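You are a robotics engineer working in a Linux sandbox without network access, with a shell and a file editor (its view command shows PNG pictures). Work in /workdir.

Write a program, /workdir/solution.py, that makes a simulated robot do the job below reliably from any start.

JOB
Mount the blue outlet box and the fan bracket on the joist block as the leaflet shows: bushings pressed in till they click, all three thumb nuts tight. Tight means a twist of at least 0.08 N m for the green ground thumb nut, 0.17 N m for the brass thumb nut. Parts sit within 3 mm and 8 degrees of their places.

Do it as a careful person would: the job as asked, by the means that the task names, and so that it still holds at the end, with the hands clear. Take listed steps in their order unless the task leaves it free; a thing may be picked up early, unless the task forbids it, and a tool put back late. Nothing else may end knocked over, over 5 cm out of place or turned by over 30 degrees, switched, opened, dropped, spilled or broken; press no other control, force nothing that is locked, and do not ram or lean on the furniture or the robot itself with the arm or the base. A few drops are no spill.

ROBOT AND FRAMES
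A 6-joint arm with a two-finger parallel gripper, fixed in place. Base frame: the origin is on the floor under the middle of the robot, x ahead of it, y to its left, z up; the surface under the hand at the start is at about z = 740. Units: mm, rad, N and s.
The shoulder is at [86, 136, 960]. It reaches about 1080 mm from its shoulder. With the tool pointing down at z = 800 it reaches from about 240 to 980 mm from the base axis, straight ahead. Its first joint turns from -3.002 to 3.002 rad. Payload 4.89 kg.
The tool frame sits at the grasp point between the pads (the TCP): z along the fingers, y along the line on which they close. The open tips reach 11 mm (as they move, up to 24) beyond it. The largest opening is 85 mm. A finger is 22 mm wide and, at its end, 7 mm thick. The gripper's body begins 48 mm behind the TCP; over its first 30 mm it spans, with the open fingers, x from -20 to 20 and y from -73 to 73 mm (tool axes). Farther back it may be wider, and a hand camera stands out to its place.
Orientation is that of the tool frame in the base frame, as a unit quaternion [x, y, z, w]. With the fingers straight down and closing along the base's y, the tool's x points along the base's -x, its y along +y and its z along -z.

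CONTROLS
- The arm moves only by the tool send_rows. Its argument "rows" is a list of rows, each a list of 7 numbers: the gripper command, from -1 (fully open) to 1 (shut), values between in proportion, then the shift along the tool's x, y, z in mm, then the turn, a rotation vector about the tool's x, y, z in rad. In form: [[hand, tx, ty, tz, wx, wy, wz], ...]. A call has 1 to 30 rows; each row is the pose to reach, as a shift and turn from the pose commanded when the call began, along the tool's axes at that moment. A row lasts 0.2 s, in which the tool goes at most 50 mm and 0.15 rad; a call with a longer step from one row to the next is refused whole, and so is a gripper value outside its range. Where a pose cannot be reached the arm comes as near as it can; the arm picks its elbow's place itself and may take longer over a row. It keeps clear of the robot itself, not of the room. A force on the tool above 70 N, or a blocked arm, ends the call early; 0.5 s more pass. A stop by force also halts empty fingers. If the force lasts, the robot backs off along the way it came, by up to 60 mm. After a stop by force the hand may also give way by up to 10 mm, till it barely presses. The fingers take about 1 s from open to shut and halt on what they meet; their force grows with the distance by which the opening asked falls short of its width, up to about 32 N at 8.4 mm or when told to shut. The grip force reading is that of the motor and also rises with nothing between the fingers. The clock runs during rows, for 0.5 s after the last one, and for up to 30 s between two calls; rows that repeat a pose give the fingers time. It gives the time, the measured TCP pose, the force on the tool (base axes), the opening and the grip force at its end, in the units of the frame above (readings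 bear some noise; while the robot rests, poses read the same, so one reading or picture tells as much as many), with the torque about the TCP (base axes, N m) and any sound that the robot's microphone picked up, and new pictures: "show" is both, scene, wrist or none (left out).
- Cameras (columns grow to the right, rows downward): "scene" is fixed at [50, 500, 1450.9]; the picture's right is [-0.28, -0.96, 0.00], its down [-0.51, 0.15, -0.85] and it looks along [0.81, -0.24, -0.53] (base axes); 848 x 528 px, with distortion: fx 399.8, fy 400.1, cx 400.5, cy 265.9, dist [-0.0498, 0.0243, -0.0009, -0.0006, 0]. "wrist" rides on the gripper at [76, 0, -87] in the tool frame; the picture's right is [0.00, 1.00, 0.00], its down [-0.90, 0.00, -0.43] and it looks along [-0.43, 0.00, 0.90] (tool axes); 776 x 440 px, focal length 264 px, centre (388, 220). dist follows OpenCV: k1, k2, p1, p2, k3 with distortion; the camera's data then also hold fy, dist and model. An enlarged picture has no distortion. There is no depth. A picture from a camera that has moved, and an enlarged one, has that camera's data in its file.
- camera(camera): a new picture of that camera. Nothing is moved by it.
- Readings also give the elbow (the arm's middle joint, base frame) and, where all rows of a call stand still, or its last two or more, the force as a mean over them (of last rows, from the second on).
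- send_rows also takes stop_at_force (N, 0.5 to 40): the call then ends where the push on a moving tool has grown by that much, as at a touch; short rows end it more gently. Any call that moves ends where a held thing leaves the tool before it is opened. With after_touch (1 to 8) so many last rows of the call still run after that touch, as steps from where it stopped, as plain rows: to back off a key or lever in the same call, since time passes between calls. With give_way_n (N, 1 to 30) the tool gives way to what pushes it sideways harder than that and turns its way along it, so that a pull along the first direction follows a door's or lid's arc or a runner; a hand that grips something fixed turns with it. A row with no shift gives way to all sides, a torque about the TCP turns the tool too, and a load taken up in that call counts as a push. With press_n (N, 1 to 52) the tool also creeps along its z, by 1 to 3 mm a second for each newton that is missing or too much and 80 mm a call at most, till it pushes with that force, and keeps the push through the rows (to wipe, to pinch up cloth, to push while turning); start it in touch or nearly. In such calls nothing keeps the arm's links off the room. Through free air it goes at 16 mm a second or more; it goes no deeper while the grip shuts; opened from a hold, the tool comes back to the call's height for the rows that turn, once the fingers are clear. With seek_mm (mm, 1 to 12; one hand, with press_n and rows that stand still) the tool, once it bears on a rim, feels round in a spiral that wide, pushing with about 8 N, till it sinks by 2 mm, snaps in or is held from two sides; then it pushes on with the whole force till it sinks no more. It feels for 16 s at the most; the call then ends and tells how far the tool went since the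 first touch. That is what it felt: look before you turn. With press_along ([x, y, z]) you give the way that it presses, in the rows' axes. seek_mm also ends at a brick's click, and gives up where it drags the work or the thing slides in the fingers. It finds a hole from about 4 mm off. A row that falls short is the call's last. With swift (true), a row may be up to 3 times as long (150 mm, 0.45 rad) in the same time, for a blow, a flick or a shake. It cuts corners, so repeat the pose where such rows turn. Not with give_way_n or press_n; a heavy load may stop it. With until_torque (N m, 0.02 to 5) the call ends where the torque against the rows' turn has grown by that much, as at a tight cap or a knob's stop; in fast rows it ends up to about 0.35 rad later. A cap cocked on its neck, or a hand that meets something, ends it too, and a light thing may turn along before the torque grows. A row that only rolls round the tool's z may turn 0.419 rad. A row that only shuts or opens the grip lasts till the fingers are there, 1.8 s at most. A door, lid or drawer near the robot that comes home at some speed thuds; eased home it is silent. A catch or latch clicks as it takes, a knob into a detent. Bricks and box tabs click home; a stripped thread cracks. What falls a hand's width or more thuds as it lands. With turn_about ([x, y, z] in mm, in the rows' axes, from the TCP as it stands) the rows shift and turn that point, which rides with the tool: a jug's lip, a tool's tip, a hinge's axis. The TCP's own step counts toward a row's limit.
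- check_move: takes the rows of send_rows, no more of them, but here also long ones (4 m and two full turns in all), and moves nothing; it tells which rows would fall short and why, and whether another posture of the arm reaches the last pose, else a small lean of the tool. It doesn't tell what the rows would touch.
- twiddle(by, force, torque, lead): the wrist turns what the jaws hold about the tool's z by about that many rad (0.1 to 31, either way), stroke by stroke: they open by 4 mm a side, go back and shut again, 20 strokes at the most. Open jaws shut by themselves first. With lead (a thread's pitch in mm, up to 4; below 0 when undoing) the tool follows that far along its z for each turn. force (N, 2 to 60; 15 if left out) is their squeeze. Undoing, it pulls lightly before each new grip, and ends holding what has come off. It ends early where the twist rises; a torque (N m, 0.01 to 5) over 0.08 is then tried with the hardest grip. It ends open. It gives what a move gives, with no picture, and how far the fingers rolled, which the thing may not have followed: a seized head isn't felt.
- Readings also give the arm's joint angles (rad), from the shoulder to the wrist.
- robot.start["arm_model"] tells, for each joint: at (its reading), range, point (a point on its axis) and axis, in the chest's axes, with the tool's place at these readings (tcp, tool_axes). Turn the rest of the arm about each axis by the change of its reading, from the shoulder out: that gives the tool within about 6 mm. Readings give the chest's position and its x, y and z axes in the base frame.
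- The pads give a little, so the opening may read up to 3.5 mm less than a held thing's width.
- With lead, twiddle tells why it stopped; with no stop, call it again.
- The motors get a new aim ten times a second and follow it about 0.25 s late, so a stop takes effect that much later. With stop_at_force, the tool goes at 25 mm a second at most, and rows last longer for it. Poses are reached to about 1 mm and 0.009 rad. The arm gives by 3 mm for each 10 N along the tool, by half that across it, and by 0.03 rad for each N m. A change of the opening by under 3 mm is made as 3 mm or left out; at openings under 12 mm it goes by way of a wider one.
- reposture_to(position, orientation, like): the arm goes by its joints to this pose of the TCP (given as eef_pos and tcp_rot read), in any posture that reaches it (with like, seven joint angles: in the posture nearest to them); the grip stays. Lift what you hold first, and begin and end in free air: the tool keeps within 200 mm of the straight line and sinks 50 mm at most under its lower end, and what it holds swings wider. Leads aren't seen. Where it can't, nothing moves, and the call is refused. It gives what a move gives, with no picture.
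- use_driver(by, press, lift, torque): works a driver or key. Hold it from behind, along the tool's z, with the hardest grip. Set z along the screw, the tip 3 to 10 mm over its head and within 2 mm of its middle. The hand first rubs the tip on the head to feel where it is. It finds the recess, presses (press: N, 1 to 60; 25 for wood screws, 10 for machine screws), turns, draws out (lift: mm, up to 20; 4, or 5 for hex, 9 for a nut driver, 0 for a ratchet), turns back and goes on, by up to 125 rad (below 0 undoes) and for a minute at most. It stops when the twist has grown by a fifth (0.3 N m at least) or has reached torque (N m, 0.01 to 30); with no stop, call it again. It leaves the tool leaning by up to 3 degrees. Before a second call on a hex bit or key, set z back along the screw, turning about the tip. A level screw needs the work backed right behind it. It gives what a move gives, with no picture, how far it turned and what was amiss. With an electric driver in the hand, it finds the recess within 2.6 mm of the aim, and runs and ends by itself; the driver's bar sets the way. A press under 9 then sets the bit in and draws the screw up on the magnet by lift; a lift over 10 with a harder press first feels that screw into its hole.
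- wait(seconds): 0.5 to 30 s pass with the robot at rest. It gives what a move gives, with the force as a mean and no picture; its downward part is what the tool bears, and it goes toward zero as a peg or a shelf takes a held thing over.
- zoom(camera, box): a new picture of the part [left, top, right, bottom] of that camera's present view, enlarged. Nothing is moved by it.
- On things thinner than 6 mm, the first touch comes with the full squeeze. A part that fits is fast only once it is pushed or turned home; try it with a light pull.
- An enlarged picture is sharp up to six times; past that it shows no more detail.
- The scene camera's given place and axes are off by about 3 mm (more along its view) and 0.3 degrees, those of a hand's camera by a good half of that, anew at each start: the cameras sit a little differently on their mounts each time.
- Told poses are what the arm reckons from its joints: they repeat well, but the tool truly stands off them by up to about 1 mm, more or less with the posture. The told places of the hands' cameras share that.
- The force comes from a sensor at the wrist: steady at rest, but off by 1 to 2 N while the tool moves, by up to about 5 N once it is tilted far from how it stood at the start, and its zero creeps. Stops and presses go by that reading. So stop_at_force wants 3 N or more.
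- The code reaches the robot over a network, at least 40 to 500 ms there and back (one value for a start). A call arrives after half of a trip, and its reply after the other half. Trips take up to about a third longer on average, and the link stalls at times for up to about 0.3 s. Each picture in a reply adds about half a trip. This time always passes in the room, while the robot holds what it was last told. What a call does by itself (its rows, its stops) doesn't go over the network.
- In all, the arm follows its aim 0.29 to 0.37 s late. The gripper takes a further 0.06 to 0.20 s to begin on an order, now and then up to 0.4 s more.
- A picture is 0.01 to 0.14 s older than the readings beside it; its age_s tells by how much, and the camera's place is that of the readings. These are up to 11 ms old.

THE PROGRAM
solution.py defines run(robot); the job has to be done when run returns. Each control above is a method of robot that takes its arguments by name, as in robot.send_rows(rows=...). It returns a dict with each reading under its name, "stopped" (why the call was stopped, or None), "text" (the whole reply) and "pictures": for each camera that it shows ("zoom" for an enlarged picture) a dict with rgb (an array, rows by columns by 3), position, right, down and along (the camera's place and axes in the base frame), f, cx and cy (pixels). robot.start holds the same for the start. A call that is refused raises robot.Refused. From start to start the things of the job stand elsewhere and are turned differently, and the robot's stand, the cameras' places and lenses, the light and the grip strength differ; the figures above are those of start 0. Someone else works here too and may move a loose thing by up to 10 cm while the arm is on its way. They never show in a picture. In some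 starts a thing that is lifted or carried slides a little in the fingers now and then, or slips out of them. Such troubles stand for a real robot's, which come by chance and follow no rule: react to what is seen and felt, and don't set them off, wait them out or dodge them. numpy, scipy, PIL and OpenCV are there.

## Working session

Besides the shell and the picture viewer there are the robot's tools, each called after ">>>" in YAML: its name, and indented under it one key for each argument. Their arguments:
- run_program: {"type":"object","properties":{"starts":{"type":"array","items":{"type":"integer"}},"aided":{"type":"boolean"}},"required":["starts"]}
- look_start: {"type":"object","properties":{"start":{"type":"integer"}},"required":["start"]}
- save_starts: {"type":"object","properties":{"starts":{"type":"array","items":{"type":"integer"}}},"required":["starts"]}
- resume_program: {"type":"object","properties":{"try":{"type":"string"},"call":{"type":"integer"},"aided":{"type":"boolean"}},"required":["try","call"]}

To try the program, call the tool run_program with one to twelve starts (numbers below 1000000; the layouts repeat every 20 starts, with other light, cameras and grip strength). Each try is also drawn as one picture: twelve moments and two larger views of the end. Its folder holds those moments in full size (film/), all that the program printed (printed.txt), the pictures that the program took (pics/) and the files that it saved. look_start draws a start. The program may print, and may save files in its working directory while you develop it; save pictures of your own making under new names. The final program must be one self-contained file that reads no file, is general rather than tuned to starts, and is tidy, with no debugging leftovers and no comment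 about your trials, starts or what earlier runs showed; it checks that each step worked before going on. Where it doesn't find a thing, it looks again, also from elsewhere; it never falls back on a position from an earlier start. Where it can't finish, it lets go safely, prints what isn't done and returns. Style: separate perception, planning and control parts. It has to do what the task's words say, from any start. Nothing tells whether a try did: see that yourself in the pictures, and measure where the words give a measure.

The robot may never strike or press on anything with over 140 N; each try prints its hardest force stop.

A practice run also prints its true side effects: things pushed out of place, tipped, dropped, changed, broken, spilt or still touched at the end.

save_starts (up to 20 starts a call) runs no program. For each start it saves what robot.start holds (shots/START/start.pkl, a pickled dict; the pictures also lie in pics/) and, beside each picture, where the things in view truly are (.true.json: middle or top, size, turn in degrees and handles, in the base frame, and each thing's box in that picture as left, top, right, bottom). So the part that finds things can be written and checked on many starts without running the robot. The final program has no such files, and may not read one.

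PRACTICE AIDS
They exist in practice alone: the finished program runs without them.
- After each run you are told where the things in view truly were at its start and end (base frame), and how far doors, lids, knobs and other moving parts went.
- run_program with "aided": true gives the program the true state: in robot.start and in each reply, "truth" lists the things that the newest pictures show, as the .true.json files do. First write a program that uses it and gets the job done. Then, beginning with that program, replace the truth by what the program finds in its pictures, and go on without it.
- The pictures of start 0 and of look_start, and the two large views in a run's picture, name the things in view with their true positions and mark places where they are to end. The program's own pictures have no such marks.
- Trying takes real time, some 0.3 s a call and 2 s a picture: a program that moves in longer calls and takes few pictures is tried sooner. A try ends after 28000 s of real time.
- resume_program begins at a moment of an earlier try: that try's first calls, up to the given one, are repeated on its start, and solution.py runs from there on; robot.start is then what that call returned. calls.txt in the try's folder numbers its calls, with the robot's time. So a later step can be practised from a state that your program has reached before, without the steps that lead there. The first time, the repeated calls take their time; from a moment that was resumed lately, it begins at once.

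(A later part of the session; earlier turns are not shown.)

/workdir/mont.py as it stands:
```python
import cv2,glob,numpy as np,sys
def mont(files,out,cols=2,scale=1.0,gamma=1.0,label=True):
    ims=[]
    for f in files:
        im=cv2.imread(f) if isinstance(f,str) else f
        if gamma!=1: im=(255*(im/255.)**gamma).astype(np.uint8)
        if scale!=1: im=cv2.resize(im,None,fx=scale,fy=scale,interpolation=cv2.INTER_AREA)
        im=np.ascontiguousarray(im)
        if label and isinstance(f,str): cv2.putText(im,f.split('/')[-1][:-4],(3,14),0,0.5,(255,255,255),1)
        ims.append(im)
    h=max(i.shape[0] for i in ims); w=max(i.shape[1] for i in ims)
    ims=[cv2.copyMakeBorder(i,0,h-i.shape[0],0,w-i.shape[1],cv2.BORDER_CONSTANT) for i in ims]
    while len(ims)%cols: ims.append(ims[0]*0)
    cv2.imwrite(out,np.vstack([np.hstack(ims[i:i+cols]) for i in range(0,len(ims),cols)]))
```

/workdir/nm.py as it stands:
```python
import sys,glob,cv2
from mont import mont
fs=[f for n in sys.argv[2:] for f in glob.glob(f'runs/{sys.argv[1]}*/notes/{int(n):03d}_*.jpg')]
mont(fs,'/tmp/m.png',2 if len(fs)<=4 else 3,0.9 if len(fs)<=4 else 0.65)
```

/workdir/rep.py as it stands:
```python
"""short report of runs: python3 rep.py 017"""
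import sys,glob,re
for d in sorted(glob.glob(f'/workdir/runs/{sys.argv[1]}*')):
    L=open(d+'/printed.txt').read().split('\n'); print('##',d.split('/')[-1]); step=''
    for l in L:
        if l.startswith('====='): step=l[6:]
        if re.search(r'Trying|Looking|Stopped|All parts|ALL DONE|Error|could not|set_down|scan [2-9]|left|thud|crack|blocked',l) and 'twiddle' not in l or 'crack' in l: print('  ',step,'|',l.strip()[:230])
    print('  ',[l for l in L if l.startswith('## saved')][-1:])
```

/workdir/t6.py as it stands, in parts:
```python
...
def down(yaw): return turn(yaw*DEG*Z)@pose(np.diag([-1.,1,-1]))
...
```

>>> run_program:
  starts: [104,106,102,117]

```text
start 104: the program ran to its end; ended at 2138 s after 678 calls; force stops 0; side effects: none; picture: runs/026_start104/film.png
truly, at the start (base frame, mm): blue outlet box middle [703.0, 64.0, 768.0], turned 92.0 degrees; steel spacer middle [482.0, -270.0, 747.0], turned -93.0 degrees; rubber isolator middle [735.0, -95.0, 753.0], turned -173.0 degrees; wide washer middle [628.0, -420.0, 759.0], turned -90.0 degrees; steel spacer middle [568.0, 106.0, 767.0], turned -151.0 degrees; rubber isolator middle [702.0, -312.0, 753.0], turned -36.0 degrees; wide washer middle [568.0, -420.0, 759.0], turned -90.0 degrees; ball seat bracket middle [701.0, -425.0, 774.0], turned -90.0 degrees; green ground thumb nut middle [595.0, 187.0, 749.0], turned 177.0 degrees; cable bushing middle [764.0, 237.0, 749.0], turned 119.0 degrees; brass thumb nut middle [628.0, -485.0, 756.0], turned 90.0 degrees; cable bushing middle [533.0, 206.0, 749.0], turned 27.0 degrees; brass thumb nut middle [568.0, -485.0, 756.0], turned 90.0 degrees; joist block middle [598.0, -190.0, 803.0], turned -90.0 degrees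; grey kit board middle [623.0, -190.0, 751.0], turned -90.0 degrees; outlet box leaflet middle [907.0, -209.0, 873.0], turned -93.0 degrees
truly, at the end (base frame, mm): blue outlet box middle [599.0, -190.0, 814.0], turned 91.0 degrees; steel spacer middle [641.0, -233.0, 816.0], turned -42.0 degrees; wide washer middle [641.0, -232.0, 847.0], turned -70.0 degrees; steel spacer middle [557.0, -148.0, 816.0], turned -177.0 degrees; wide washer middle [557.0, -148.0, 847.0], turned -66.0 degrees; ball seat bracket middle [599.0, -191.0, 868.0], turned -45.0 degrees; green ground thumb nut middle [599.0, -190.0, 810.0], turned -124.0 degrees; cable bushing middle [572.0, -218.0, 801.0], turned -28.0 degrees; brass thumb nut middle [641.0, -233.0, 855.0], turned 103.0 degrees; cable bushing middle [627.0, -162.0, 801.0], turned 46.0 degrees; brass thumb nut middle [557.0, -149.0, 855.0], turned -49.0 degrees; joist block middle [599.0, -191.0, 803.0], turned -90.0 degrees; grey kit board middle [622.0, -190.0, 751.0], turned -90.0 degrees; outlet box leaflet middle [907.0, -209.0, 873.0], turned -93.0 degrees
': 15, 'torque': 0.23, 'lead': 0.25} 0 p [641.6, -232.0, 877.4] F [0.2, 0.8, -0.2] T [-0.13, 0.0, 0.01] o 35.6 0.1 mean force: [0.2, 0.67, -0.09] | fingers rolled: 14.992 | strokes: 6
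   [630] twiddle {'by': 15, 'force': 15, 'torque': 0.23, 'lead': 0.25} 0 p [641.8, -232.0, 879.0] F [0.5, 0.2, 0.1] T [-0.03, 0.05, 0.03] o 36.0 0.0 mean force: [0.29, 0.41, -0.1] | fingers rolled: 10.838 | strokes: 6 | stopped: the twist at the wrist rose to the torque asked for
  check [149, 150] [ 0.3   0.08 -0.11] T1.1 Y-0.2 sup 0.66 in block [ 42.53 -41.99  52.89]
## saved step11 at call 637, pics 178, t=1894.3
===== 12 brass thumb nut real 2606s
  block [151, 152] [ 0.14 -0.07  0.  ] T0.0 Y0.0 sup 0.91 box [-0.14  0.74  0.43] T0.3 Y-179.2
  inspect [153, 154] brass thumb nut [ 568.4 -485.   757.2] [ 568.36 -484.98  749.68] T0.0 Y-2.8 sure 0.77 hover 0.5 guesses [0, 0]
  grasp lean 0 tilt 0 facing -44 open 35.8 at [ 568.36 -484.98  779.1 ]
  held 155 [ 0.42  0.04 28.37] was [ 0.41  0.   28.62] rot [ 0.02 -0.11  0.  ] sup 0.59 free [ 0.38  0.17 28.36] [ 0.49 -0.28  2.26] open 23.7
  held 156 [ 0.49  0.03 28.17] was [ 0.42  0.04 28.37] rot [ 0.02 -0.12  0.  ] sup 0.64 free [ 0.6   0.01 28.01] [-0.05 -0.19 -1.98] open 23.7
  drift 157 [-0.1  -0.24  0.  ] sup 0.76
  height 15.22 lateral [0.6  0.11]
   [657] send_rows {'stop_at_force': 6} 12 p [557.8, -148.2, 884.0] F [0.9, -0.9, -0.3] T [-0.08, -0.06, -0.01] o 22.8 35.4 stopped in row 6: the force on the tool changed by as much as was asked; the commanded pose now lies on the ro
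  height 7.62 lateral [ 0.25 -0.05]
   [658] twiddle {'by': 12, 'force': 15, 'torque': 0.23, 'lead': 1.0} 0 p [557.4, -147.9, 883.3] F [0.5, 0.6, 0.1] T [-0.11, 0.03, -0.01] o 34.8 0.1 mean force: [0.44, 0.42, 0.08] | fingers rolled: 12.008 | strokes: 5
   [667] twiddle {'by': 15, 'force': 15, 'torque': 0.23, 'lead': 0.25} 0 p [557.7, -148.0, 878.8] F [0.7, 0.2, 0.5] T [-0.04, 0.05, 0.01] o 34.8 0.2 mean force: [0.48, 0.3, 0.29] | fingers rolled: 14.992 | strokes: 6
   [670] twiddle {'by': 15, 'force': 15, 'torque': 0.23, 'lead': 0.25} 0 p [557.4, -148.1, 878.4] F [0.2, 0.8, 0.3] T [-0.12, -0.02, 0.02] o 34.8 0.1 mean force: [0.47, 0.75, 0.07] | fingers rolled: 13.456 | strokes: 7 | stopped: the twist at the wrist rose to the torque asked for
  check [158, 159] [ 0.1  -0.37  0.26] T0.9 Y0.3 sup 0.59 in block [-42.1   41.38  53.26]
## saved step12 at call 676, pics 187, t=2133.0
All parts are mounted; the bushings have clicked and the nuts are tight.

start 106: the program ran to its end; ended at 1951 s after 557 calls; force stops 0; side effects: none; picture: runs/026_start106/film.png
truly, at the start (base frame, mm): blue outlet box middle [716.0, 230.0, 764.0], turned -3.0 degrees; steel spacer middle [763.0, -37.0, 767.0], turned 112.0 degrees; rubber isolator middle [547.0, -189.0, 750.0], turned 179.0 degrees; wide washer middle [678.0, -420.0, 759.0], turned -90.0 degrees; steel spacer middle [926.0, 99.0, 758.0], turned -125.0 degrees; rubber isolator middle [715.0, -51.0, 753.0], turned 12.0 degrees; wide washer middle [618.0, -420.0, 759.0], turned -90.0 degrees; ball seat bracket middle [751.0, -425.0, 774.0], turned -90.0 degrees; green ground thumb nut middle [612.0, -25.0, 756.0], turned 66.0 degrees; cable bushing middle [456.0, 143.0, 749.0], turned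 178.0 degrees; brass thumb nut middle [678.0, -485.0, 756.0], turned 90.0 degrees; cable bushing middle [539.0, 79.0, 754.0], turned 78.0 degrees; brass thumb nut middle [618.0, -485.0, 756.0], turned 90.0 degrees; joist block middle [648.0, -190.0, 803.0], turned -90.0 degrees; grey kit board middle [673.0, -190.0, 751.0], turned -90.0 degrees
truly, at the end (base frame, mm): blue outlet box middle [647.0, -191.0, 814.0], turned -90.0 degrees; steel spacer middle [606.0, -149.0, 816.0], turned 82.0 degrees; wide washer middle [690.0, -233.0, 847.0], turned -79.0 degrees; wide washer middle [605.0, -148.0, 847.0], turned -69.0 degrees; ball seat bracket middle [648.0, -190.0, 868.0], turned -45.0 degrees; green ground thumb nut middle [647.0, -191.0, 810.0], turned 131.0 degrees; cable bushing middle [675.0, -163.0, 801.0], turned -152.0 degrees; brass thumb nut middle [690.0, -232.0, 855.0], turned 103.0 degrees; cable bushing middle [619.0, -219.0, 801.0], turned -74.0 degrees; brass thumb nut middle [606.0, -148.0, 855.0], turned 81.0 degrees; joist block middle [648.0, -190.0, 803.0], turned -90.0 degrees; grey kit board middle [673.0, -190.0, 751.0], turned -90.0 degrees; outlet box leaflet middle [955.0, -165.0, 873.0], turned -86.0 degrees
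, 'force': 15, 'torque': 0.23, 'lead': 0.25} 0 p [690.3, -232.0, 878.4] F [0.6, 0.2, 0.2] T [-0.04, 0.1, 0.0] o 35.6 0.1 mean force: [0.94, 0.34, 0.15] | fingers rolled: 14.992 | strokes: 6
   [506] twiddle {'by': 15, 'force': 15, 'torque': 0.23, 'lead': 0.25} 0 p [689.7, -232.7, 878.8] F [1.6, 0.0, 0.1] T [-0.01, 0.24, 0.01] o 36.4 0.1 mean force: [1.51, -0.03, 0.12] | fingers rolled: 10.769 | strokes: 6 | stopped: the twist at the wrist rose to the torque asked for
  check [136, 137] [0.4  0.21 0.28] T0.8 Y0.5 sup 0.68 in block [ 42.32 -41.65  53.28]
## saved step11 at call 513, pics 165, t=1694.6
===== 12 brass thumb nut real 2093s
  block [138, 139] [-0.07 -0.04 -0.  ] T0.0 Y0.0 sup 0.84 box [-1.21 -0.32  0.19] T0.2 Y0.2
  inspect [140, 141] brass thumb nut [ 617.6 -485.   756.4] [ 617.61 -485.    748.89] T0.0 Y-1.6 sure 0.75 hover 0.1 guesses [0, 0]
  grasp lean 0 tilt 0 facing -34 open 35.8 at [ 617.61 -485.    778.31]
  held 142 [-0.09  0.06 28.62] was [-0.04  0.   29.01] rot [-0.07 -0.1   0.  ] sup 0.58 free [-0.11  0.1  28.54] [ 0.12 -0.42  2.33] open 23.9
  held 143 [-0.05  0.07 28.45] was [-0.09  0.06 28.62] rot [ 0.01 -0.19 -0.  ] sup 0.57 free [ 0.33  0.15 27.9 ] [ 0.4  -0.34  5.34] open 23.9
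  drift 144 [ 0.01  0.27 -0.  ] sup 0.78
  height 14.98 lateral [-0.    0.26]
   [535] send_rows {'stop_at_force': 6} 12 p [605.7, -148.2, 882.8] F [0.9, -0.3, 0.5] T [0.05, 0.18, 0.0] o 23.9 45.9 stopped in row 8: the force on the tool changed by as much as was asked; the commanded pose now lies on the ro
  height 6.48 lateral [0.1  0.16]
   [536] twiddle {'by': 12, 'force': 15, 'torque': 0.23, 'lead': 1.0} 0 p [606.1, -148.6, 881.3] F [1.3, -0.3, 0.3] T [0.04, 0.19, -0.01] o 35.6 0.0 mean force: [1.38, -0.19, 0.11] | fingers rolled: 12.008 | strokes: 5
   [545] twiddle {'by': 15, 'force': 15, 'torque': 0.23, 'lead': 0.25} 0 p [606.0, -148.6, 878.3] F [1.3, -0.4, 0.6] T [0.04, 0.2, -0.01] o 35.6 0.1 mean force: [0.98, -0.33, 0.32] | fingers rolled: 14.992 | strokes: 6
   [548] twiddle {'by': 15, 'force': 15, 'torque': 0.23, 'lead': 0.25} 0 p [606.2, -148.3, 878.0] F [1.1, -0.3, -0.2] T [0.03, 0.15, -0.01] o 35.6 0.1 mean force: [0.96, -0.23, 0.03] | fingers rolled: 10.769 | strokes: 6 | stopped: the twist at the wrist rose to the torque asked for
  check [145, 146] [ 0.61 -0.3  -0.28] T1.4 Y1.5 sup 0.58 in block [-41.47  41.82  52.72]
## saved step12 at call 555, pics 174, t=1944.7
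All parts are mounted; the bushings have clicked and the nuts are tight.

start 102: the program ran to its end; ended at 1818 s after 590 calls; force stops 1, the hardest at 70 N; side effects: none; picture: runs/026_start102/film.png
truly, at the start (base frame, mm): blue outlet box middle [618.0, 22.0, 768.0], turned -90.0 degrees; steel spacer middle [547.0, -59.0, 767.0], turned 158.0 degrees; rubber isolator middle [622.0, -530.0, 753.0], turned 88.0 degrees; wide washer middle [578.0, -420.0, 759.0], turned -90.0 degrees; steel spacer middle [726.0, 76.0, 758.0], turned -45.0 degrees; rubber isolator middle [355.0, -257.0, 744.0], turned 116.0 degrees; wide washer middle [518.0, -420.0, 759.0], turned -90.0 degrees; ball seat bracket middle [651.0, -425.0, 774.0], turned -90.0 degrees; green ground thumb nut middle [460.0, -46.0, 756.0], turned -134.0 degrees; cable bushing middle [697.0, 179.0, 752.0], turned -38.0 degrees; brass thumb nut middle [578.0, -485.0, 756.0], turned 90.0 degrees; cable bushing middle [604.0, 159.0, 758.0], turned 171.0 degrees; brass thumb nut middle [518.0, -485.0, 756.0], turned 90.0 degrees; joist block middle [548.0, -190.0, 803.0], turned -90.0 degrees; grey kit board middle [573.0, -190.0, 751.0], turned -90.0 degrees; outlet box leaflet middle [832.0, -165.0, 873.0], turned -93.0 degrees
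truly, at the end (base frame, mm): blue outlet box middle [548.0, -191.0, 814.0], turned -89.0 degrees; steel spacer middle [506.0, -149.0, 816.0], turned 119.0 degrees; wide washer middle [589.0, -233.0, 847.0], turned -65.0 degrees; rubber isolator middle [505.0, -148.0, 838.0], turned 140.0 degrees; wide washer middle [505.0, -148.0, 847.0], turned -70.0 degrees; ball seat bracket middle [548.0, -191.0, 868.0], turned -45.0 degrees; green ground thumb nut middle [548.0, -191.0, 810.0], turned -124.0 degrees; cable bushing middle [520.0, -219.0, 801.0], turned -81.0 degrees; brass thumb nut middle [589.0, -233.0, 855.0], turned 103.0 degrees; cable bushing middle [575.0, -163.0, 801.0], turned -160.0 degrees; brass thumb nut middle [506.0, -148.0, 855.0], turned 102.0 degrees; joist block middle [548.0, -191.0, 803.0], turned -90.0 degrees; grey kit board middle [573.0, -190.0, 751.0], turned -90.0 degrees; outlet box leaflet middle [832.0, -165.0, 873.0], turned -93.0 degrees
widdle {'by': 15, 'force': 15, 'torque': 0.23, 'lead': 0.25} 0 p [589.3, -232.8, 879.2] F [-0.6, 0.3, 0.1] T [-0.05, -0.08, 0.0] o 35.5 0.0 mean force: [-0.48, 0.16, 0.38] | stops so far: 1, the hardest at 70 N | fingers rolled: 10.769 | strokes: 6 | stopped: the twist at the wrist rose to the torque asked for
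  check [144, 145] [ 0.42  0.54 -0.3 ] T1.1 Y3.1 sup 0.64 in block [ 42.19 -41.63  52.7 ]
## saved step11 at call 542, pics 175, t=1570.7
===== 12 brass thumb nut real 2036s
  block [146, 147] [-0.08 -0.05  0.  ] T0.0 Y-0.0 sup 0.85 box [ 0.08 -0.29  0.44] T0.2 Y1.0
  inspect [148, 149] brass thumb nut [ 518.3 -484.8  756.7] [ 518.29 -484.8   749.15] T0.0 Y-0.9 sure 0.74 hover 0.1 guesses [0, 0]
  grasp lean 0 tilt 0 facing -47 open 35.8 at [ 518.29 -484.8   778.57]
  held 150 [ 0.36 -0.01 28.5 ] was [ 0.27  0.   28.95] rot [ 0.06 -0.19 -0.  ] sup 0.60 free [ 0.4   0.08 28.39] [ 0.45 -0.37  4.33] open 23.7
  held 151 [ 0.5  -0.02 28.23] was [ 0.36 -0.01 28.5 ] rot [ 0.01 -0.15  0.  ] sup 0.56 free [ 0.73  0.01 27.93] [ 0.09 -0.15 -6.7 ] open 23.7
  drift 152 [-0.34  0.1  -0.  ] sup 0.83
  height 15.45 lateral [-0.15 -0.23]
   [565] send_rows {'stop_at_force': 6} 12 p [505.9, -148.6, 882.9] F [-0.5, 0.4, 0.9] T [-0.03, -0.09, -0.09] o 23.3 34.6 stops so far: 1, the hardest at 70 N | stopped in row 9: the force on the tool changed by as much as was asked; the commanded pose now lies on the ro
  height 6.65 lateral [-0.25  0.08]
   [566] twiddle {'by': 12, 'force': 15, 'torque': 0.23, 'lead': 1.0} 0 p [505.9, -148.7, 882.2] F [-0.5, -0.1, 0.7] T [0.0, -0.1, 0.02] o 34.8 0.1 mean force: [-0.74, 0.0, 0.52] | stops so far: 1, the hardest at 70 N | fingers rolled: 12.008 | strokes: 5
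   [578] twiddle {'by': 15, 'force': 15, 'torque': 0.23, 'lead': 0.25} 0 p [505.5, -148.6, 878.0] F [-0.7, 0.3, 0.4] T [-0.05, -0.12, 0.01] o 34.8 0.1 mean force: [-0.69, 0.3, 0.47] | stops so far: 1, the hardest at 70 N | fingers rolled: 14.992 | strokes: 6
   [581] twiddle {'by': 15, 'force': 15, 'torque': 0.23, 'lead': 0.25} 0 p [506.4, -149.2, 877.9] F [-0.3, 0.9, 0.1] T [-0.13, -0.06, 0.02] o 35.1 0.2 mean force: [-0.6, 0.5, 0.12] | stops so far: 1, the hardest at 70 N | fingers rolled: 11.222 | strokes: 6 | stopped: the twist at the wrist rose to the torque asked for
  check [153, 154] [0.26 0.42 0.31] T0.8 Y4.2 sup 0.61 in block [-41.98  42.43  53.31]
## saved step12 at call 588, pics 184, t=1813.2
All parts are mounted; the bushings have clicked and the nuts are tight.

start 117: the program ran to its end; ended at 1923 s after 583 calls; force stops 0; side effects: none; picture: runs/026_start117/film.png
truly, at the start (base frame, mm): blue outlet box middle [618.0, -28.0, 768.0], turned -90.0 degrees; steel spacer middle [536.0, -82.0, 767.0], turned -170.0 degrees; rubber isolator middle [698.0, -343.0, 751.0], turned 5.0 degrees; wide washer middle [578.0, -470.0, 759.0], turned -90.0 degrees; steel spacer middle [832.0, 9.0, 758.0], turned 61.0 degrees; rubber isolator middle [700.0, -555.0, 750.0], turned -37.0 degrees; wide washer middle [518.0, -470.0, 759.0], turned -90.0 degrees; ball seat bracket middle [522.0, -614.0, 772.0], turned -10.0 degrees; green ground thumb nut middle [509.0, 162.0, 748.0], turned -67.0 degrees; cable bushing middle [712.0, 212.0, 749.0], turned 32.0 degrees; brass thumb nut middle [578.0, -535.0, 756.0], turned 90.0 degrees; cable bushing middle [435.0, -29.0, 754.0], turned 90.0 degrees; brass thumb nut middle [518.0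, -535.0, 756.0], turned 90.0 degrees; joist block middle [548.0, -240.0, 803.0], turned -90.0 degrees; grey kit board middle [573.0, -240.0, 751.0], turned -90.0 degrees; outlet box leaflet middle [851.0, -258.0, 873.0], turned -94.0 degrees
truly, at the end (base frame, mm): blue outlet box middle [548.0, -240.0, 814.0], turned -89.0 degrees; steel spacer middle [507.0, -198.0, 816.0], turned 171.0 degrees; wide washer middle [591.0, -282.0, 847.0], turned -62.0 degrees; rubber isolator middle [506.0, -197.0, 838.0], turned -52.0 degrees; wide washer middle [507.0, -198.0, 847.0], turned -63.0 degrees; ball seat bracket middle [548.0, -240.0, 868.0], turned -45.0 degrees; green ground thumb nut middle [548.0, -240.0, 810.0], turned -113.0 degrees; cable bushing middle [521.0, -269.0, 801.0], turned 63.0 degrees; brass thumb nut middle [591.0, -281.0, 855.0], turned 87.0 degrees; cable bushing middle [576.0, -211.0, 801.0], turned 118.0 degrees; brass thumb nut middle [507.0, -198.0, 855.0], turned 98.0 degrees; joist block middle [549.0, -240.0, 803.0], turned -90.0 degrees; grey kit board middle [573.0, -240.0, 751.0], turned -90.0 degrees; outlet box leaflet middle [851.0, -258.0, 873.0], turned -94.0 degrees
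rce': 15, 'torque': 0.23, 'lead': 0.25} 0 p [591.1, -281.4, 877.0] F [-0.5, -0.5, -0.1] T [0.09, -0.11, -0.01] o 36.0 0.0 mean force: [-0.31, -0.68, -0.05] | fingers rolled: 14.992 | strokes: 6
   [536] twiddle {'by': 15, 'force': 15, 'torque': 0.23, 'lead': 0.25} 0 p [590.8, -281.4, 877.5] F [-0.2, -0.5, -0.2] T [0.1, -0.04, -0.01] o 35.6 0.0 mean force: [-0.51, -0.4, 0.09] | fingers rolled: 10.594 | strokes: 6 | stopped: the twist at the wrist rose to the torque asked for
  check [144, 145] [0.72 0.55 0.13] T0.9 Y2.9 sup 0.65 in block [ 43.01 -41.68  53.13]
## saved step11 at call 543, pics 175, t=1682.2
===== 12 brass thumb nut real 2243s
  block [146, 147] [0.5 0.2 0. ] T0.0 Y0.2 sup 0.85 box [-0.62 -0.35  0.48] T0.3 Y1.0
  inspect [148, 149] brass thumb nut [ 518.2 -534.8  756.8] [ 518.23 -534.75  749.26] T0.0 Y-2.6 sure 0.78 hover 0.4 guesses [0, 0]
  grasp lean 0 tilt 0 facing -41 open 35.8 at [ 518.23 -534.75  778.68]
  held 150 [ 0.49  0.1  29.29] was [ 0.43 -0.   29.54] rot [ 0.    0.02 -0.  ] sup 0.58 free [ 0.63  0.18 29.15] [0.35 0.21 0.  ] open 24.0
  held 151 [ 0.66  0.12 28.95] was [ 0.49  0.1  29.29] rot [-0.04 -0.23  0.  ] sup 0.55 free [ 0.98  0.16 28.52] [ 0.23 -0.2  -2.82] open 24.0
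  drift 152 [-0.26  0.02 -0.  ] sup 0.86
  height 14.83 lateral [-0.07 -0.45]
   [565] send_rows {'stop_at_force': 6} 12 p [506.7, -198.1, 884.0] F [-0.9, -0.2, 1.0] T [0.07, -0.15, 0.0] o 24.0 27.8 stopped in row 9: the force on the tool changed by as much as was asked; the commanded pose now lies on the ro
  height 7.23 lateral [-0.22  0.01]
   [566] twiddle {'by': 12, 'force': 15, 'torque': 0.23, 'lead': 1.0} 0 p [506.5, -197.9, 882.7] F [-0.6, -0.3, 0.3] T [0.06, -0.1, 0.0] o 35.6 0.0 mean force: [-0.73, -0.37, 0.3] | fingers rolled: 12.008 | strokes: 5
   [573] twiddle {'by': 15, 'force': 15, 'torque': 0.23, 'lead': 0.25} 0 p [506.5, -197.6, 879.4] F [-0.8, -0.5, 0.5] T [0.08, -0.14, 0.02] o 36.0 0.0 mean force: [-0.5, -0.54, 0.23] | fingers rolled: 14.992 | strokes: 6
   [575] twiddle {'by': 15, 'force': 15, 'torque': 0.23, 'lead': 0.25} 0 p [506.3, -197.9, 878.5] F [-0.4, -0.5, 0.8] T [0.09, -0.1, 0.01] o 35.6 0.1 mean force: [-0.51, -0.63, 0.46] | fingers rolled: 10.943 | strokes: 6 | stopped: the twist at the wrist rose to the torque asked for
  check [153, 154] [0.25 0.21 0.17] T1.2 Y3.9 sup 0.57 in block [-41.97  42.16  53.17]
## saved step12 at call 581, pics 184, t=1917.7
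All parts are mounted; the bushings have clicked and the nuts are tight.
```

```bash
cd /workdir
python3 rep.py 026; grep -n "70 N" -m2 -B8 -A6 runs/026_start102/printed.txt | cut -c1-330; for r in 104 102 117 106; do grep -B5 -A3 "Trying again" runs/026_start$r/printed.txt | cut -c1-250; done
```

```text
## 026_start102
   3 cable bushing real 868s | [250] send_rows {} 9 p [518.7, -219.5, 848.8] F [-0.5, -0.1, -0.2] T [0.02, -0.07, 0.01] o 13.3 0.1 stops so far: 1, the hardest at 70 N | stopped in row 5: the held thing left the tool; the commanded pose is now the measured one
   3 cable bushing real 868s | Trying again: the move was cut short: stopped in row 5: the held thing left the tool; the commanded pose is now the measured one.
   7 rubber isolator real 1152s | Trying again: the rubber isolator is not in the fingers.
   7 rubber isolator real 1152s | scan 2 ([np.float64(-193.04381786489728)], [np.float64(-67.32945973189214)], np.float64(0.0)) {}
   12 brass thumb nut real 2036s | All parts are mounted; the bushings have clicked and the nuts are tight.
   ['## saved step12 at call 588, pics 184, t=1813.2']
## 026_start104
   0 blue outlet box real 333s | Trying again: the blue outlet box is not in the fingers.
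   0 blue outlet box real 333s | Trying again: the blue outlet box does not go onto its place.
   0 blue outlet box real 333s | Trying again: the blue outlet box does not go onto its place.
   0 blue outlet box real 333s | set_down 199
   1 green ground thumb nut real 942s | set_down 249
   4 steel spacer real 1543s | set_down 389
   12 brass thumb nut real 2606s | All parts are mounted; the bushings have clicked and the nuts are tight.
   ['## saved step12 at call 676, pics 187, t=2133.0']
## 026_start106
   3 cable bushing real 884s | set_down 221
   12 brass thumb nut real 2093s | All parts are mounted; the bushings have clicked and the nuts are tight.
   ['## saved step12 at call 555, pics 174, t=1944.7']
## 026_start117
   2 cable bushing real 836s | set_down 188
   6 rubber isolator real 1189s | set_down 341
   7 rubber isolator real 1291s | set_down 386
   12 brass thumb nut real 2243s | All parts are mounted; the bushings have clicked and the nuts are tight.
   ['## saved step12 at call 581, pics 184, t=1917.7']
46-  held 40 [-0.09 -0.03 28.38] was [ 0.1  -0.   28.66] rot [0.01 0.29 0.  ] sup 0.80 free [-0.28 -0.03 28.64] [-0.06  0.36  0.  ] open 19.2
47-  held 41 [-0.2  -0.02 28.51] was [-0.09 -0.03 28.38] rot [ 0.02  0.03 -0.  ] sup 0.75 free [-0.19  0.06 28.45] [ 0.32 -0.1  -0.  ] open 19.2
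48-  drift 42 [-0.24 -0.34 -0.  ] sup 0.64
49-  height 12.46 lateral [ 0.03 -0.5 ]
50-   [152] send_rows {'stop_at_force': 6} 10 p [547.1, -190.1, 835.3] F [-0.1, 0.2, 0.9] T [-0.06, -0.01, 0.01] o 18.9 25.2 stopped in row 9: the force on the tool changed by as much as was asked; the commanded pose now lies on the ro
51-  height 4.56 lateral [-0.27 -0.2 ]
52-   [153] twiddle {'by': 12, 'force': 15, 'torque': 0.125, 'lead': 0.8} 0 p [547.8, -189.9, 833.7] F [0.2, 0.3, -0.1] T [-0.05, 0.03, 0.01] o 28.9 0.0 mean force: [-0.24, 0.19, -0.13] | fingers rolled: 12.008 | strokes: 5
53-   [161] twiddle {'by': 15, 'force': 15, 'torque': 0.125, 'lead': 0.2} 0 p [547.1, -190.3, 829.2] F [-0.6, 0.0, 0.1] T [0.0, -0.09, 0.01] o 28.5 0.1 mean force: [-0.39, 0.04, 0.12] | fingers rolled: 14.992 | strokes: 6
54:   [165] twiddle {'by': 15, 'force': 15, 'torque': 0.125, 'lead': 0.2} 0 p [545.2, -190.3, 832.4] F [1.1, 0.0, 0.3] T [-0.02, -0.06, 0.06] o 18.9 36.3 mean force: [-0.9, -0.39, 0.83] | stops so far: 1, the hardest at 70 N | stopped: the force on the tool passed its limit at 70 N (the readings are from after the stop); the com
55:   [169] twiddle {'by': 15, 'force': 15, 'torque': 0.125, 'lead': 0.2} 0 p [547.6, -190.1, 830.9] F [-0.7, 0.4, 0.4] T [-0.06, -0.08, 0.0] o 28.9 0.0 mean force: [-0.58, -0.02, 0.22] | stops so far: 1, the hardest at 70 N | fingers rolled: 0.017 | strokes: 2 | stopped: the twist at the wrist rose to the torque asked for
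56-  check [43, 44] [ 0.    0.11 -0.08] T0.1 Y6.6 sup 0.81 in block [-0.54 -0.13  7.09]
57-## saved step1 at call 175, pics 71, t=600.7
58-===== 2 cable bushing real 781s
59-  block [45, 46] [-0.76 -0.69  0.  ] T0.0 Y-0.3 sup 0.85 box [-0.    0.49  0.34] T0.2 Y1.1
60-  inspect [47, 48] cable bushing [604.1 159.1 757.6] [604.11 159.08 748.56] T0.0 Y1.6 sure 0.73 hover -0.5 guesses [0, 0]
61-  grasp lean 0 tilt 0 facing 16 open 40.2 at [604.11 159.08 781.66]
  block [27, 28] [-0.17  0.01  0.  ] T0.0 Y-0.0 sup 0.89 box []
  inspect [29, 30] blue outlet box [702.5  64.5 768.3] [702.48  64.49 749.53] T0.0 Y2.4 sure 0.83 hover 0.4 guesses [0, 0]
  grasp lean 0 tilt 0 facing 2 open 20.6 at [700.01 122.43 789.27]
  held 31 [ -0.58 -57.62  39.26] was [ -0.26 -58.    40.07] rot [0.73 0.44 0.03] sup 0.87 free [ -0.58 -57.61  39.24] [0.75 0.44 0.03] open 2.9
  held 32 [  0.84 -57.51  43.4 ] was [ -0.58 -57.62  39.26] rot [ 0.03 -0.18 -0.15] sup 0.40 free [  0.85 -57.53  43.42] [ 0.02 -0.17 -0.16] open 2.9
Trying again: the blue outlet box is not in the fingers.
  held 33 [  0.79 -57.09  44.33] was [ -0.58 -57.62  39.26] rot [ 0.61 -0.11 -0.08] sup 0.45 free [  0.78 -57.12  44.46] [ 0.59 -0.1  -0.1 ] open 3.2
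  drift 34 [-0.07 -0.24  0.  ] sup 0.74
  height 67.02 lateral [-1.21  0.3 ]
--
   [152] send_rows {'stop_at_force': 6} 15 p [601.0, -133.8, 853.1] F [-0.7, 3.3, -0.7] T [0.2, -0.05, -0.13] o 3.2 34.7 stopped in row 7: the force on the tool changed by as much as was asked; the commanded pose now lies on the ro
  height 14.86 lateral [ 2.78 -2.17]
  height 66.09 lateral [ 2.61 -1.95]
   [155] send_rows {'stop_at_force': 6} 16 p [600.6, -132.9, 850.6] F [-0.4, 0.6, 0.7] T [0.06, -0.09, -0.06] o 3.2 34.3 stopped in row 9: the force on the tool changed by as much as was asked; the commanded pose now lies on the ro
  height 12.71 lateral [ 2.58 -1.53]
Trying again: the blue outlet box does not go onto its place.
  held 35 [  1.09 -56.81  48.85] was [  0.79 -57.09  44.33] rot [ 0.29  0.63 -0.09] sup 0.48 free [  1.09 -56.8   48.82] [ 0.31  0.63 -0.09] open 3.2
  drift 36 [ 0.04 -0.79  0.  ] sup 0.81
  height 68.13 lateral [-0.36 -0.42]
--
   [194] send_rows {'stop_at_force': 6} 15 p [598.0, -132.5, 849.7] F [-0.2, 0.0, 0.8] T [0.1, -0.05, -0.03] o 3.2 34.3 stopped in row 12: the force on the tool changed by as much as was asked; the commanded pose now lies on the r
  height 7.51 lateral [ 0.12 -0.62]
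  height 64.79 lateral [-0.76  0.67]
   [197] send_rows {'stop_at_force': 6} 15 p [597.3, -130.7, 849.4] F [-0.4, -0.2, 0.9] T [0.08, -0.09, 0.01] o 3.2 34.2 stopped in row 12: the force on the tool changed by as much as was asked; the commanded pose now lies on the r
  height 7.21 lateral [-0.58  1.18]
Trying again: the blue outlet box does not go onto its place.
  set_down 199
   [201] send_rows {'stop_at_force': 3} 24 p [407.7, -307.8, 794.6] F [0.3, 0.2, 2.2] T [0.08, 0.15, 0.02] o 2.9 34.1 stopped in row 21: the force on the tool changed by as much as was asked; the commanded pose now lies on the r
  set down done 203
   [240] send_rows {'stop_at_force': 6} 10 p [519.8, -220.0, 826.2] F [-0.7, 0.2, 1.2] T [-0.01, -0.08, 0.02] o 28.1 34.9 stops so far: 1, the hardest at 70 N | stopped in row 10: the force on the tool changed by as much as was asked; the commanded p
  height 1.61 lateral [ 0.26 -0.37]
   [246] send_rows {'stop_at_force': 4} 8 p [519.7, -219.4, 835.7] F [-0.6, 0.0, 1.3] T [-0.02, -0.09, 0.02] o 13.3 0.0 stops so far: 1, the hardest at 70 N | stopped in row 8: the force on the tool changed by as much as was asked; the commanded pose
   [249] send_rows {} 4 p [520.0, -219.6, 834.4] F [-3.5, 3.2, 28.7] T [0.06, 0.06, 0.02] o 10.7 9.3 mean force: [-4.2, 3.58, 28.16] | heard: snap | stops so far: 1, the hardest at 70 N
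   [250] send_rows {} 9 p [518.7, -219.5, 848.8] F [-0.5, -0.1, -0.2] T [0.02, -0.07, 0.01] o 13.3 0.1 stops so far: 1, the hardest at 70 N | stopped in row 5: the held thing left the tool; the commanded pose is now the measured one
Trying again: the move was cut short: stopped in row 5: the held thing left the tool; the commanded pose is now the measured one.
  check [61, 62] [ 0.54 -0.73 -0.56] T1.3 Y0.8 sup 0.66 in block [-26.88 -29.07  -3.57]
   [259] send_rows {'stop_at_force': 4} 8 p [520.0, -219.2, 834.5] F [-0.6, 0.1, 0.9] T [-0.04, -0.08, 0.04] o 13.3 0.1 stops so far: 1, the hardest at 70 N | stopped in row 8: the force on the tool changed by as much as was asked; the commanded pose
  check [63, 64] [ 0.41 -0.77 -0.35] T1.3 Y-2.4 sup 0.66 in block [-26.95 -29.19  -3.36]
--
===== 7 rubber isolator real 1152s
  block [92, 93] [0.06 0.13 0.  ] T0.0 Y-0.0 sup 0.85 box [ 0.15 -0.33  0.26] T0.2 Y1.0
  inspect [94, 95] rubber isolator [ 355.2 -257.1  744.4] [ 355.22 -257.1   739.9 ] T0.0 Y-0.0 sure 0.95 hover -0.2 guesses [0, 0]
  grasp lean 0 tilt 0 facing -41 open 34 at [ 355.22 -257.1   765.92]
  held 96 [ 0.08 -0.   26.55] was [ 0.08  0.   26.6 ] rot [-0.   -0.01  0.  ] sup 0.02 free [-0.07  0.32 26.45] [-0.23 -0.07 -0.  ] open 17.0
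Trying again: the rubber isolator is not in the fingers.
  block [97, 98] [-0.11  0.14  0.  ] T0.0 Y-0.0 sup 0.85 box [ 0.15 -0.33  0.2 ] T0.2 Y1.0
  inspect [99, 100] rubber isolator [ 361.1 -258.5  744.5] [ 360.55 -258.47  740.07] T6.8 Y-0.0 sure 0.00 hover -1.3 guesses [0, 0]
  scan 2 ([np.float64(-193.04381786489728)], [np.float64(-67.32945973189214)], np.float64(0.0)) {}
```

```bash
cd /workdir && sed -n '163,167p' runs/026_start102/calls.txt | cut -c1-600; head -3 runs/026_start102/calls.txt | cut -c1-300; sed -n '/===== 0/,/===== 1 /p' runs/026_start104/printed.txt | grep -E "height|held|check|inspect" | cut -c1-200 | awk '/height/{printf "%s ",$2;next}{print}';  python3 nm.py 026_start104 31 32 33 35
```

```text
163 517.8 s send_rows
164 518.9 s send_rows
165 572.0 s twiddle
166 573.6 s send_rows
167 574.7 s send_rows
1 0.1 s camera
2 6.0 s send_rows
3 6.1 s zoom
  inspect [29, 30] blue outlet box [702.5  64.5 768.3] [702.48  64.49 749.53] T0.0 Y2.4 sure 0.83 hover 0.4 guesses [0, 0]
  held 31 [ -0.58 -57.62  39.26] was [ -0.26 -58.    40.07] rot [0.73 0.44 0.03] sup 0.87 free [ -0.58 -57.61  39.24] [0.75 0.44 0.03] open 2.9
  held 32 [  0.84 -57.51  43.4 ] was [ -0.58 -57.62  39.26] rot [ 0.03 -0.18 -0.15] sup 0.40 free [  0.85 -57.53  43.42] [ 0.02 -0.17 -0.16] open 2.9
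  held 33 [  0.79 -57.09  44.33] was [ -0.58 -57.62  39.26] rot [ 0.61 -0.11 -0.08] sup 0.45 free [  0.78 -57.12  44.46] [ 0.59 -0.1  -0.1 ] open 3.2
67.02 63.62 65.74 60.64 64.67 61.26 65.36 12.69 64.14 15.26 64.90 59.70 65.46 12.97 65.27 12.66 64.89 12.89 64.54 13.77 64.46 14.86 66.09 12.71   held 35 [  1.09 -56.81  48.85] was [  0.79 -57.09  44.33] rot [ 0.29  0.63 -0.09] sup 0.48 free [  1.09 -56.8   48.82] [ 0.31  0.63 -0.09] open 3.2
68.13 8.11 64.69 7.69 64.88 7.38 65.31 7.39 64.69 7.29 64.36 7.17 64.67 7.06 64.69 7.27 64.36 61.78 64.48 7.41 64.79 7.51 64.79 7.21   inspect [39, 40] blue outlet box [ 368.1 -350.8  759. ] [ 368.12 -350.8   740.26] T0.0 Y136.5 sure 0.88 hover 0.1 guesses [0, 0]
  held 41 [ 0.55 57.7  39.21] was [ 0.46 58.   39.95] rot [ 0.35 -0.07 -0.06] sup 0.86 free [ 0.56 57.7  39.19] [ 0.36 -0.07 -0.06] open 2.9
  held 42 [ 0.51 57.74 45.24] was [ 0.55 57.7  39.21] rot [-0.02  0.19  0.04] sup 0.81 free [ 0.51 57.75 45.24] [-0.02  0.19  0.04] open 2.9
68.25 0.75   check [44, 45] [-0.68  0.19  0.24] T0.2 Y-0.4 sup 0.87 in block [ 0.7  -0.2   0.24]
```

View /tmp/m.png

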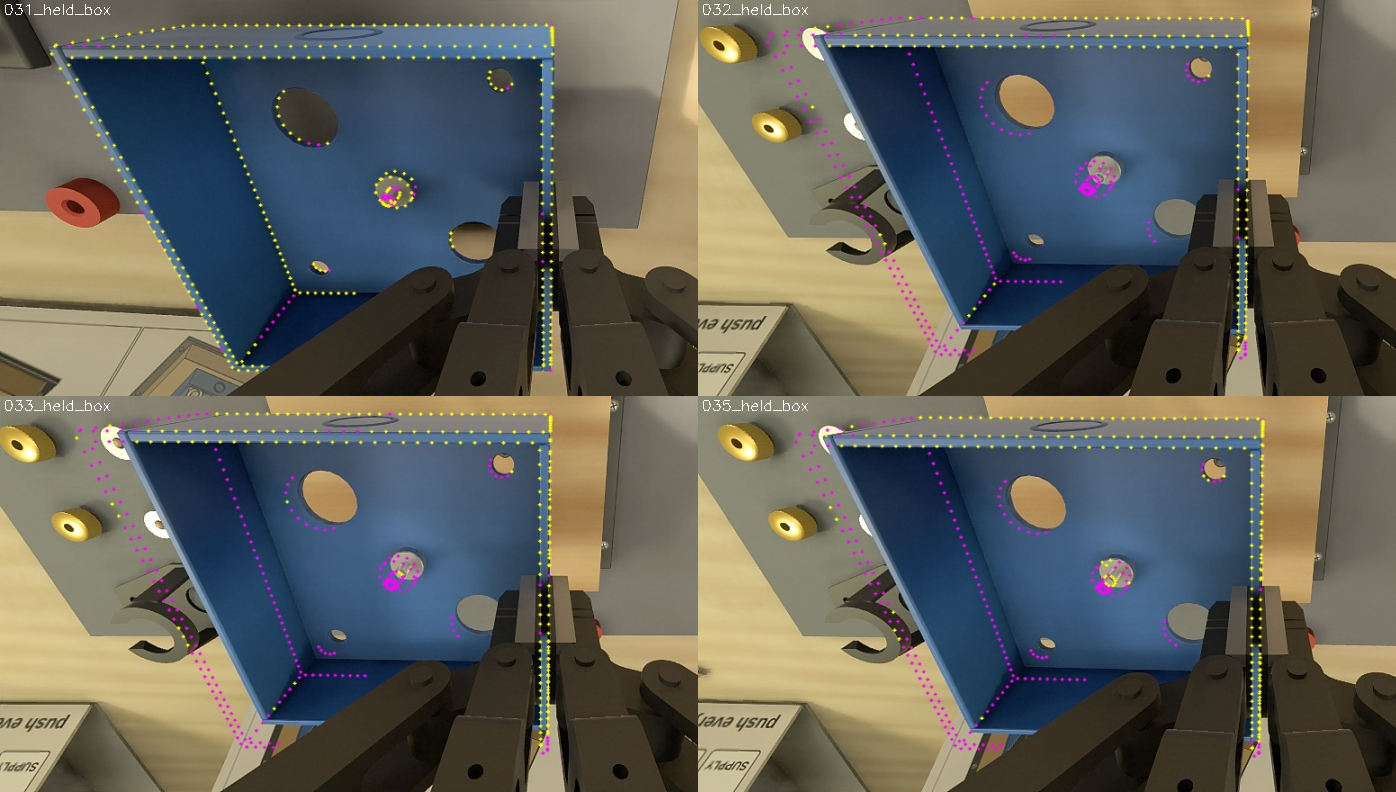

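```bash
cd /workdir && ls && wc -l src/*
```

```text
b_inspect.py
b_survey.py
bench_lib.py
build.py
corr2.pkl
dev.py
geo.py
mont.py
nm.py
pics
rep.py
runs
shots
solution.py
src
src_v1
start0
t1.py
t10.py
t11.py
t12.py
t13.py
t14.py
t15.py
t16.py
t17.py
t2.py
t20.py
t21.py
t22.py
t23.py
t24.py
t25.py
t3.py
t4.py
t5.py
t6.py
t7.py
t8.py
t9.py
tab.py
tails
xlib.py
   229 src/a_geometry.py
   112 src/b_models.py
   238 src/c_vision.py
   399 src/d_survey.py
   194 src/e_bench.py
   283 src/f_plan.py
   123 src/g_arm.py
   513 src/i_job.py
    17 src/z_run.py
  2108 total
```

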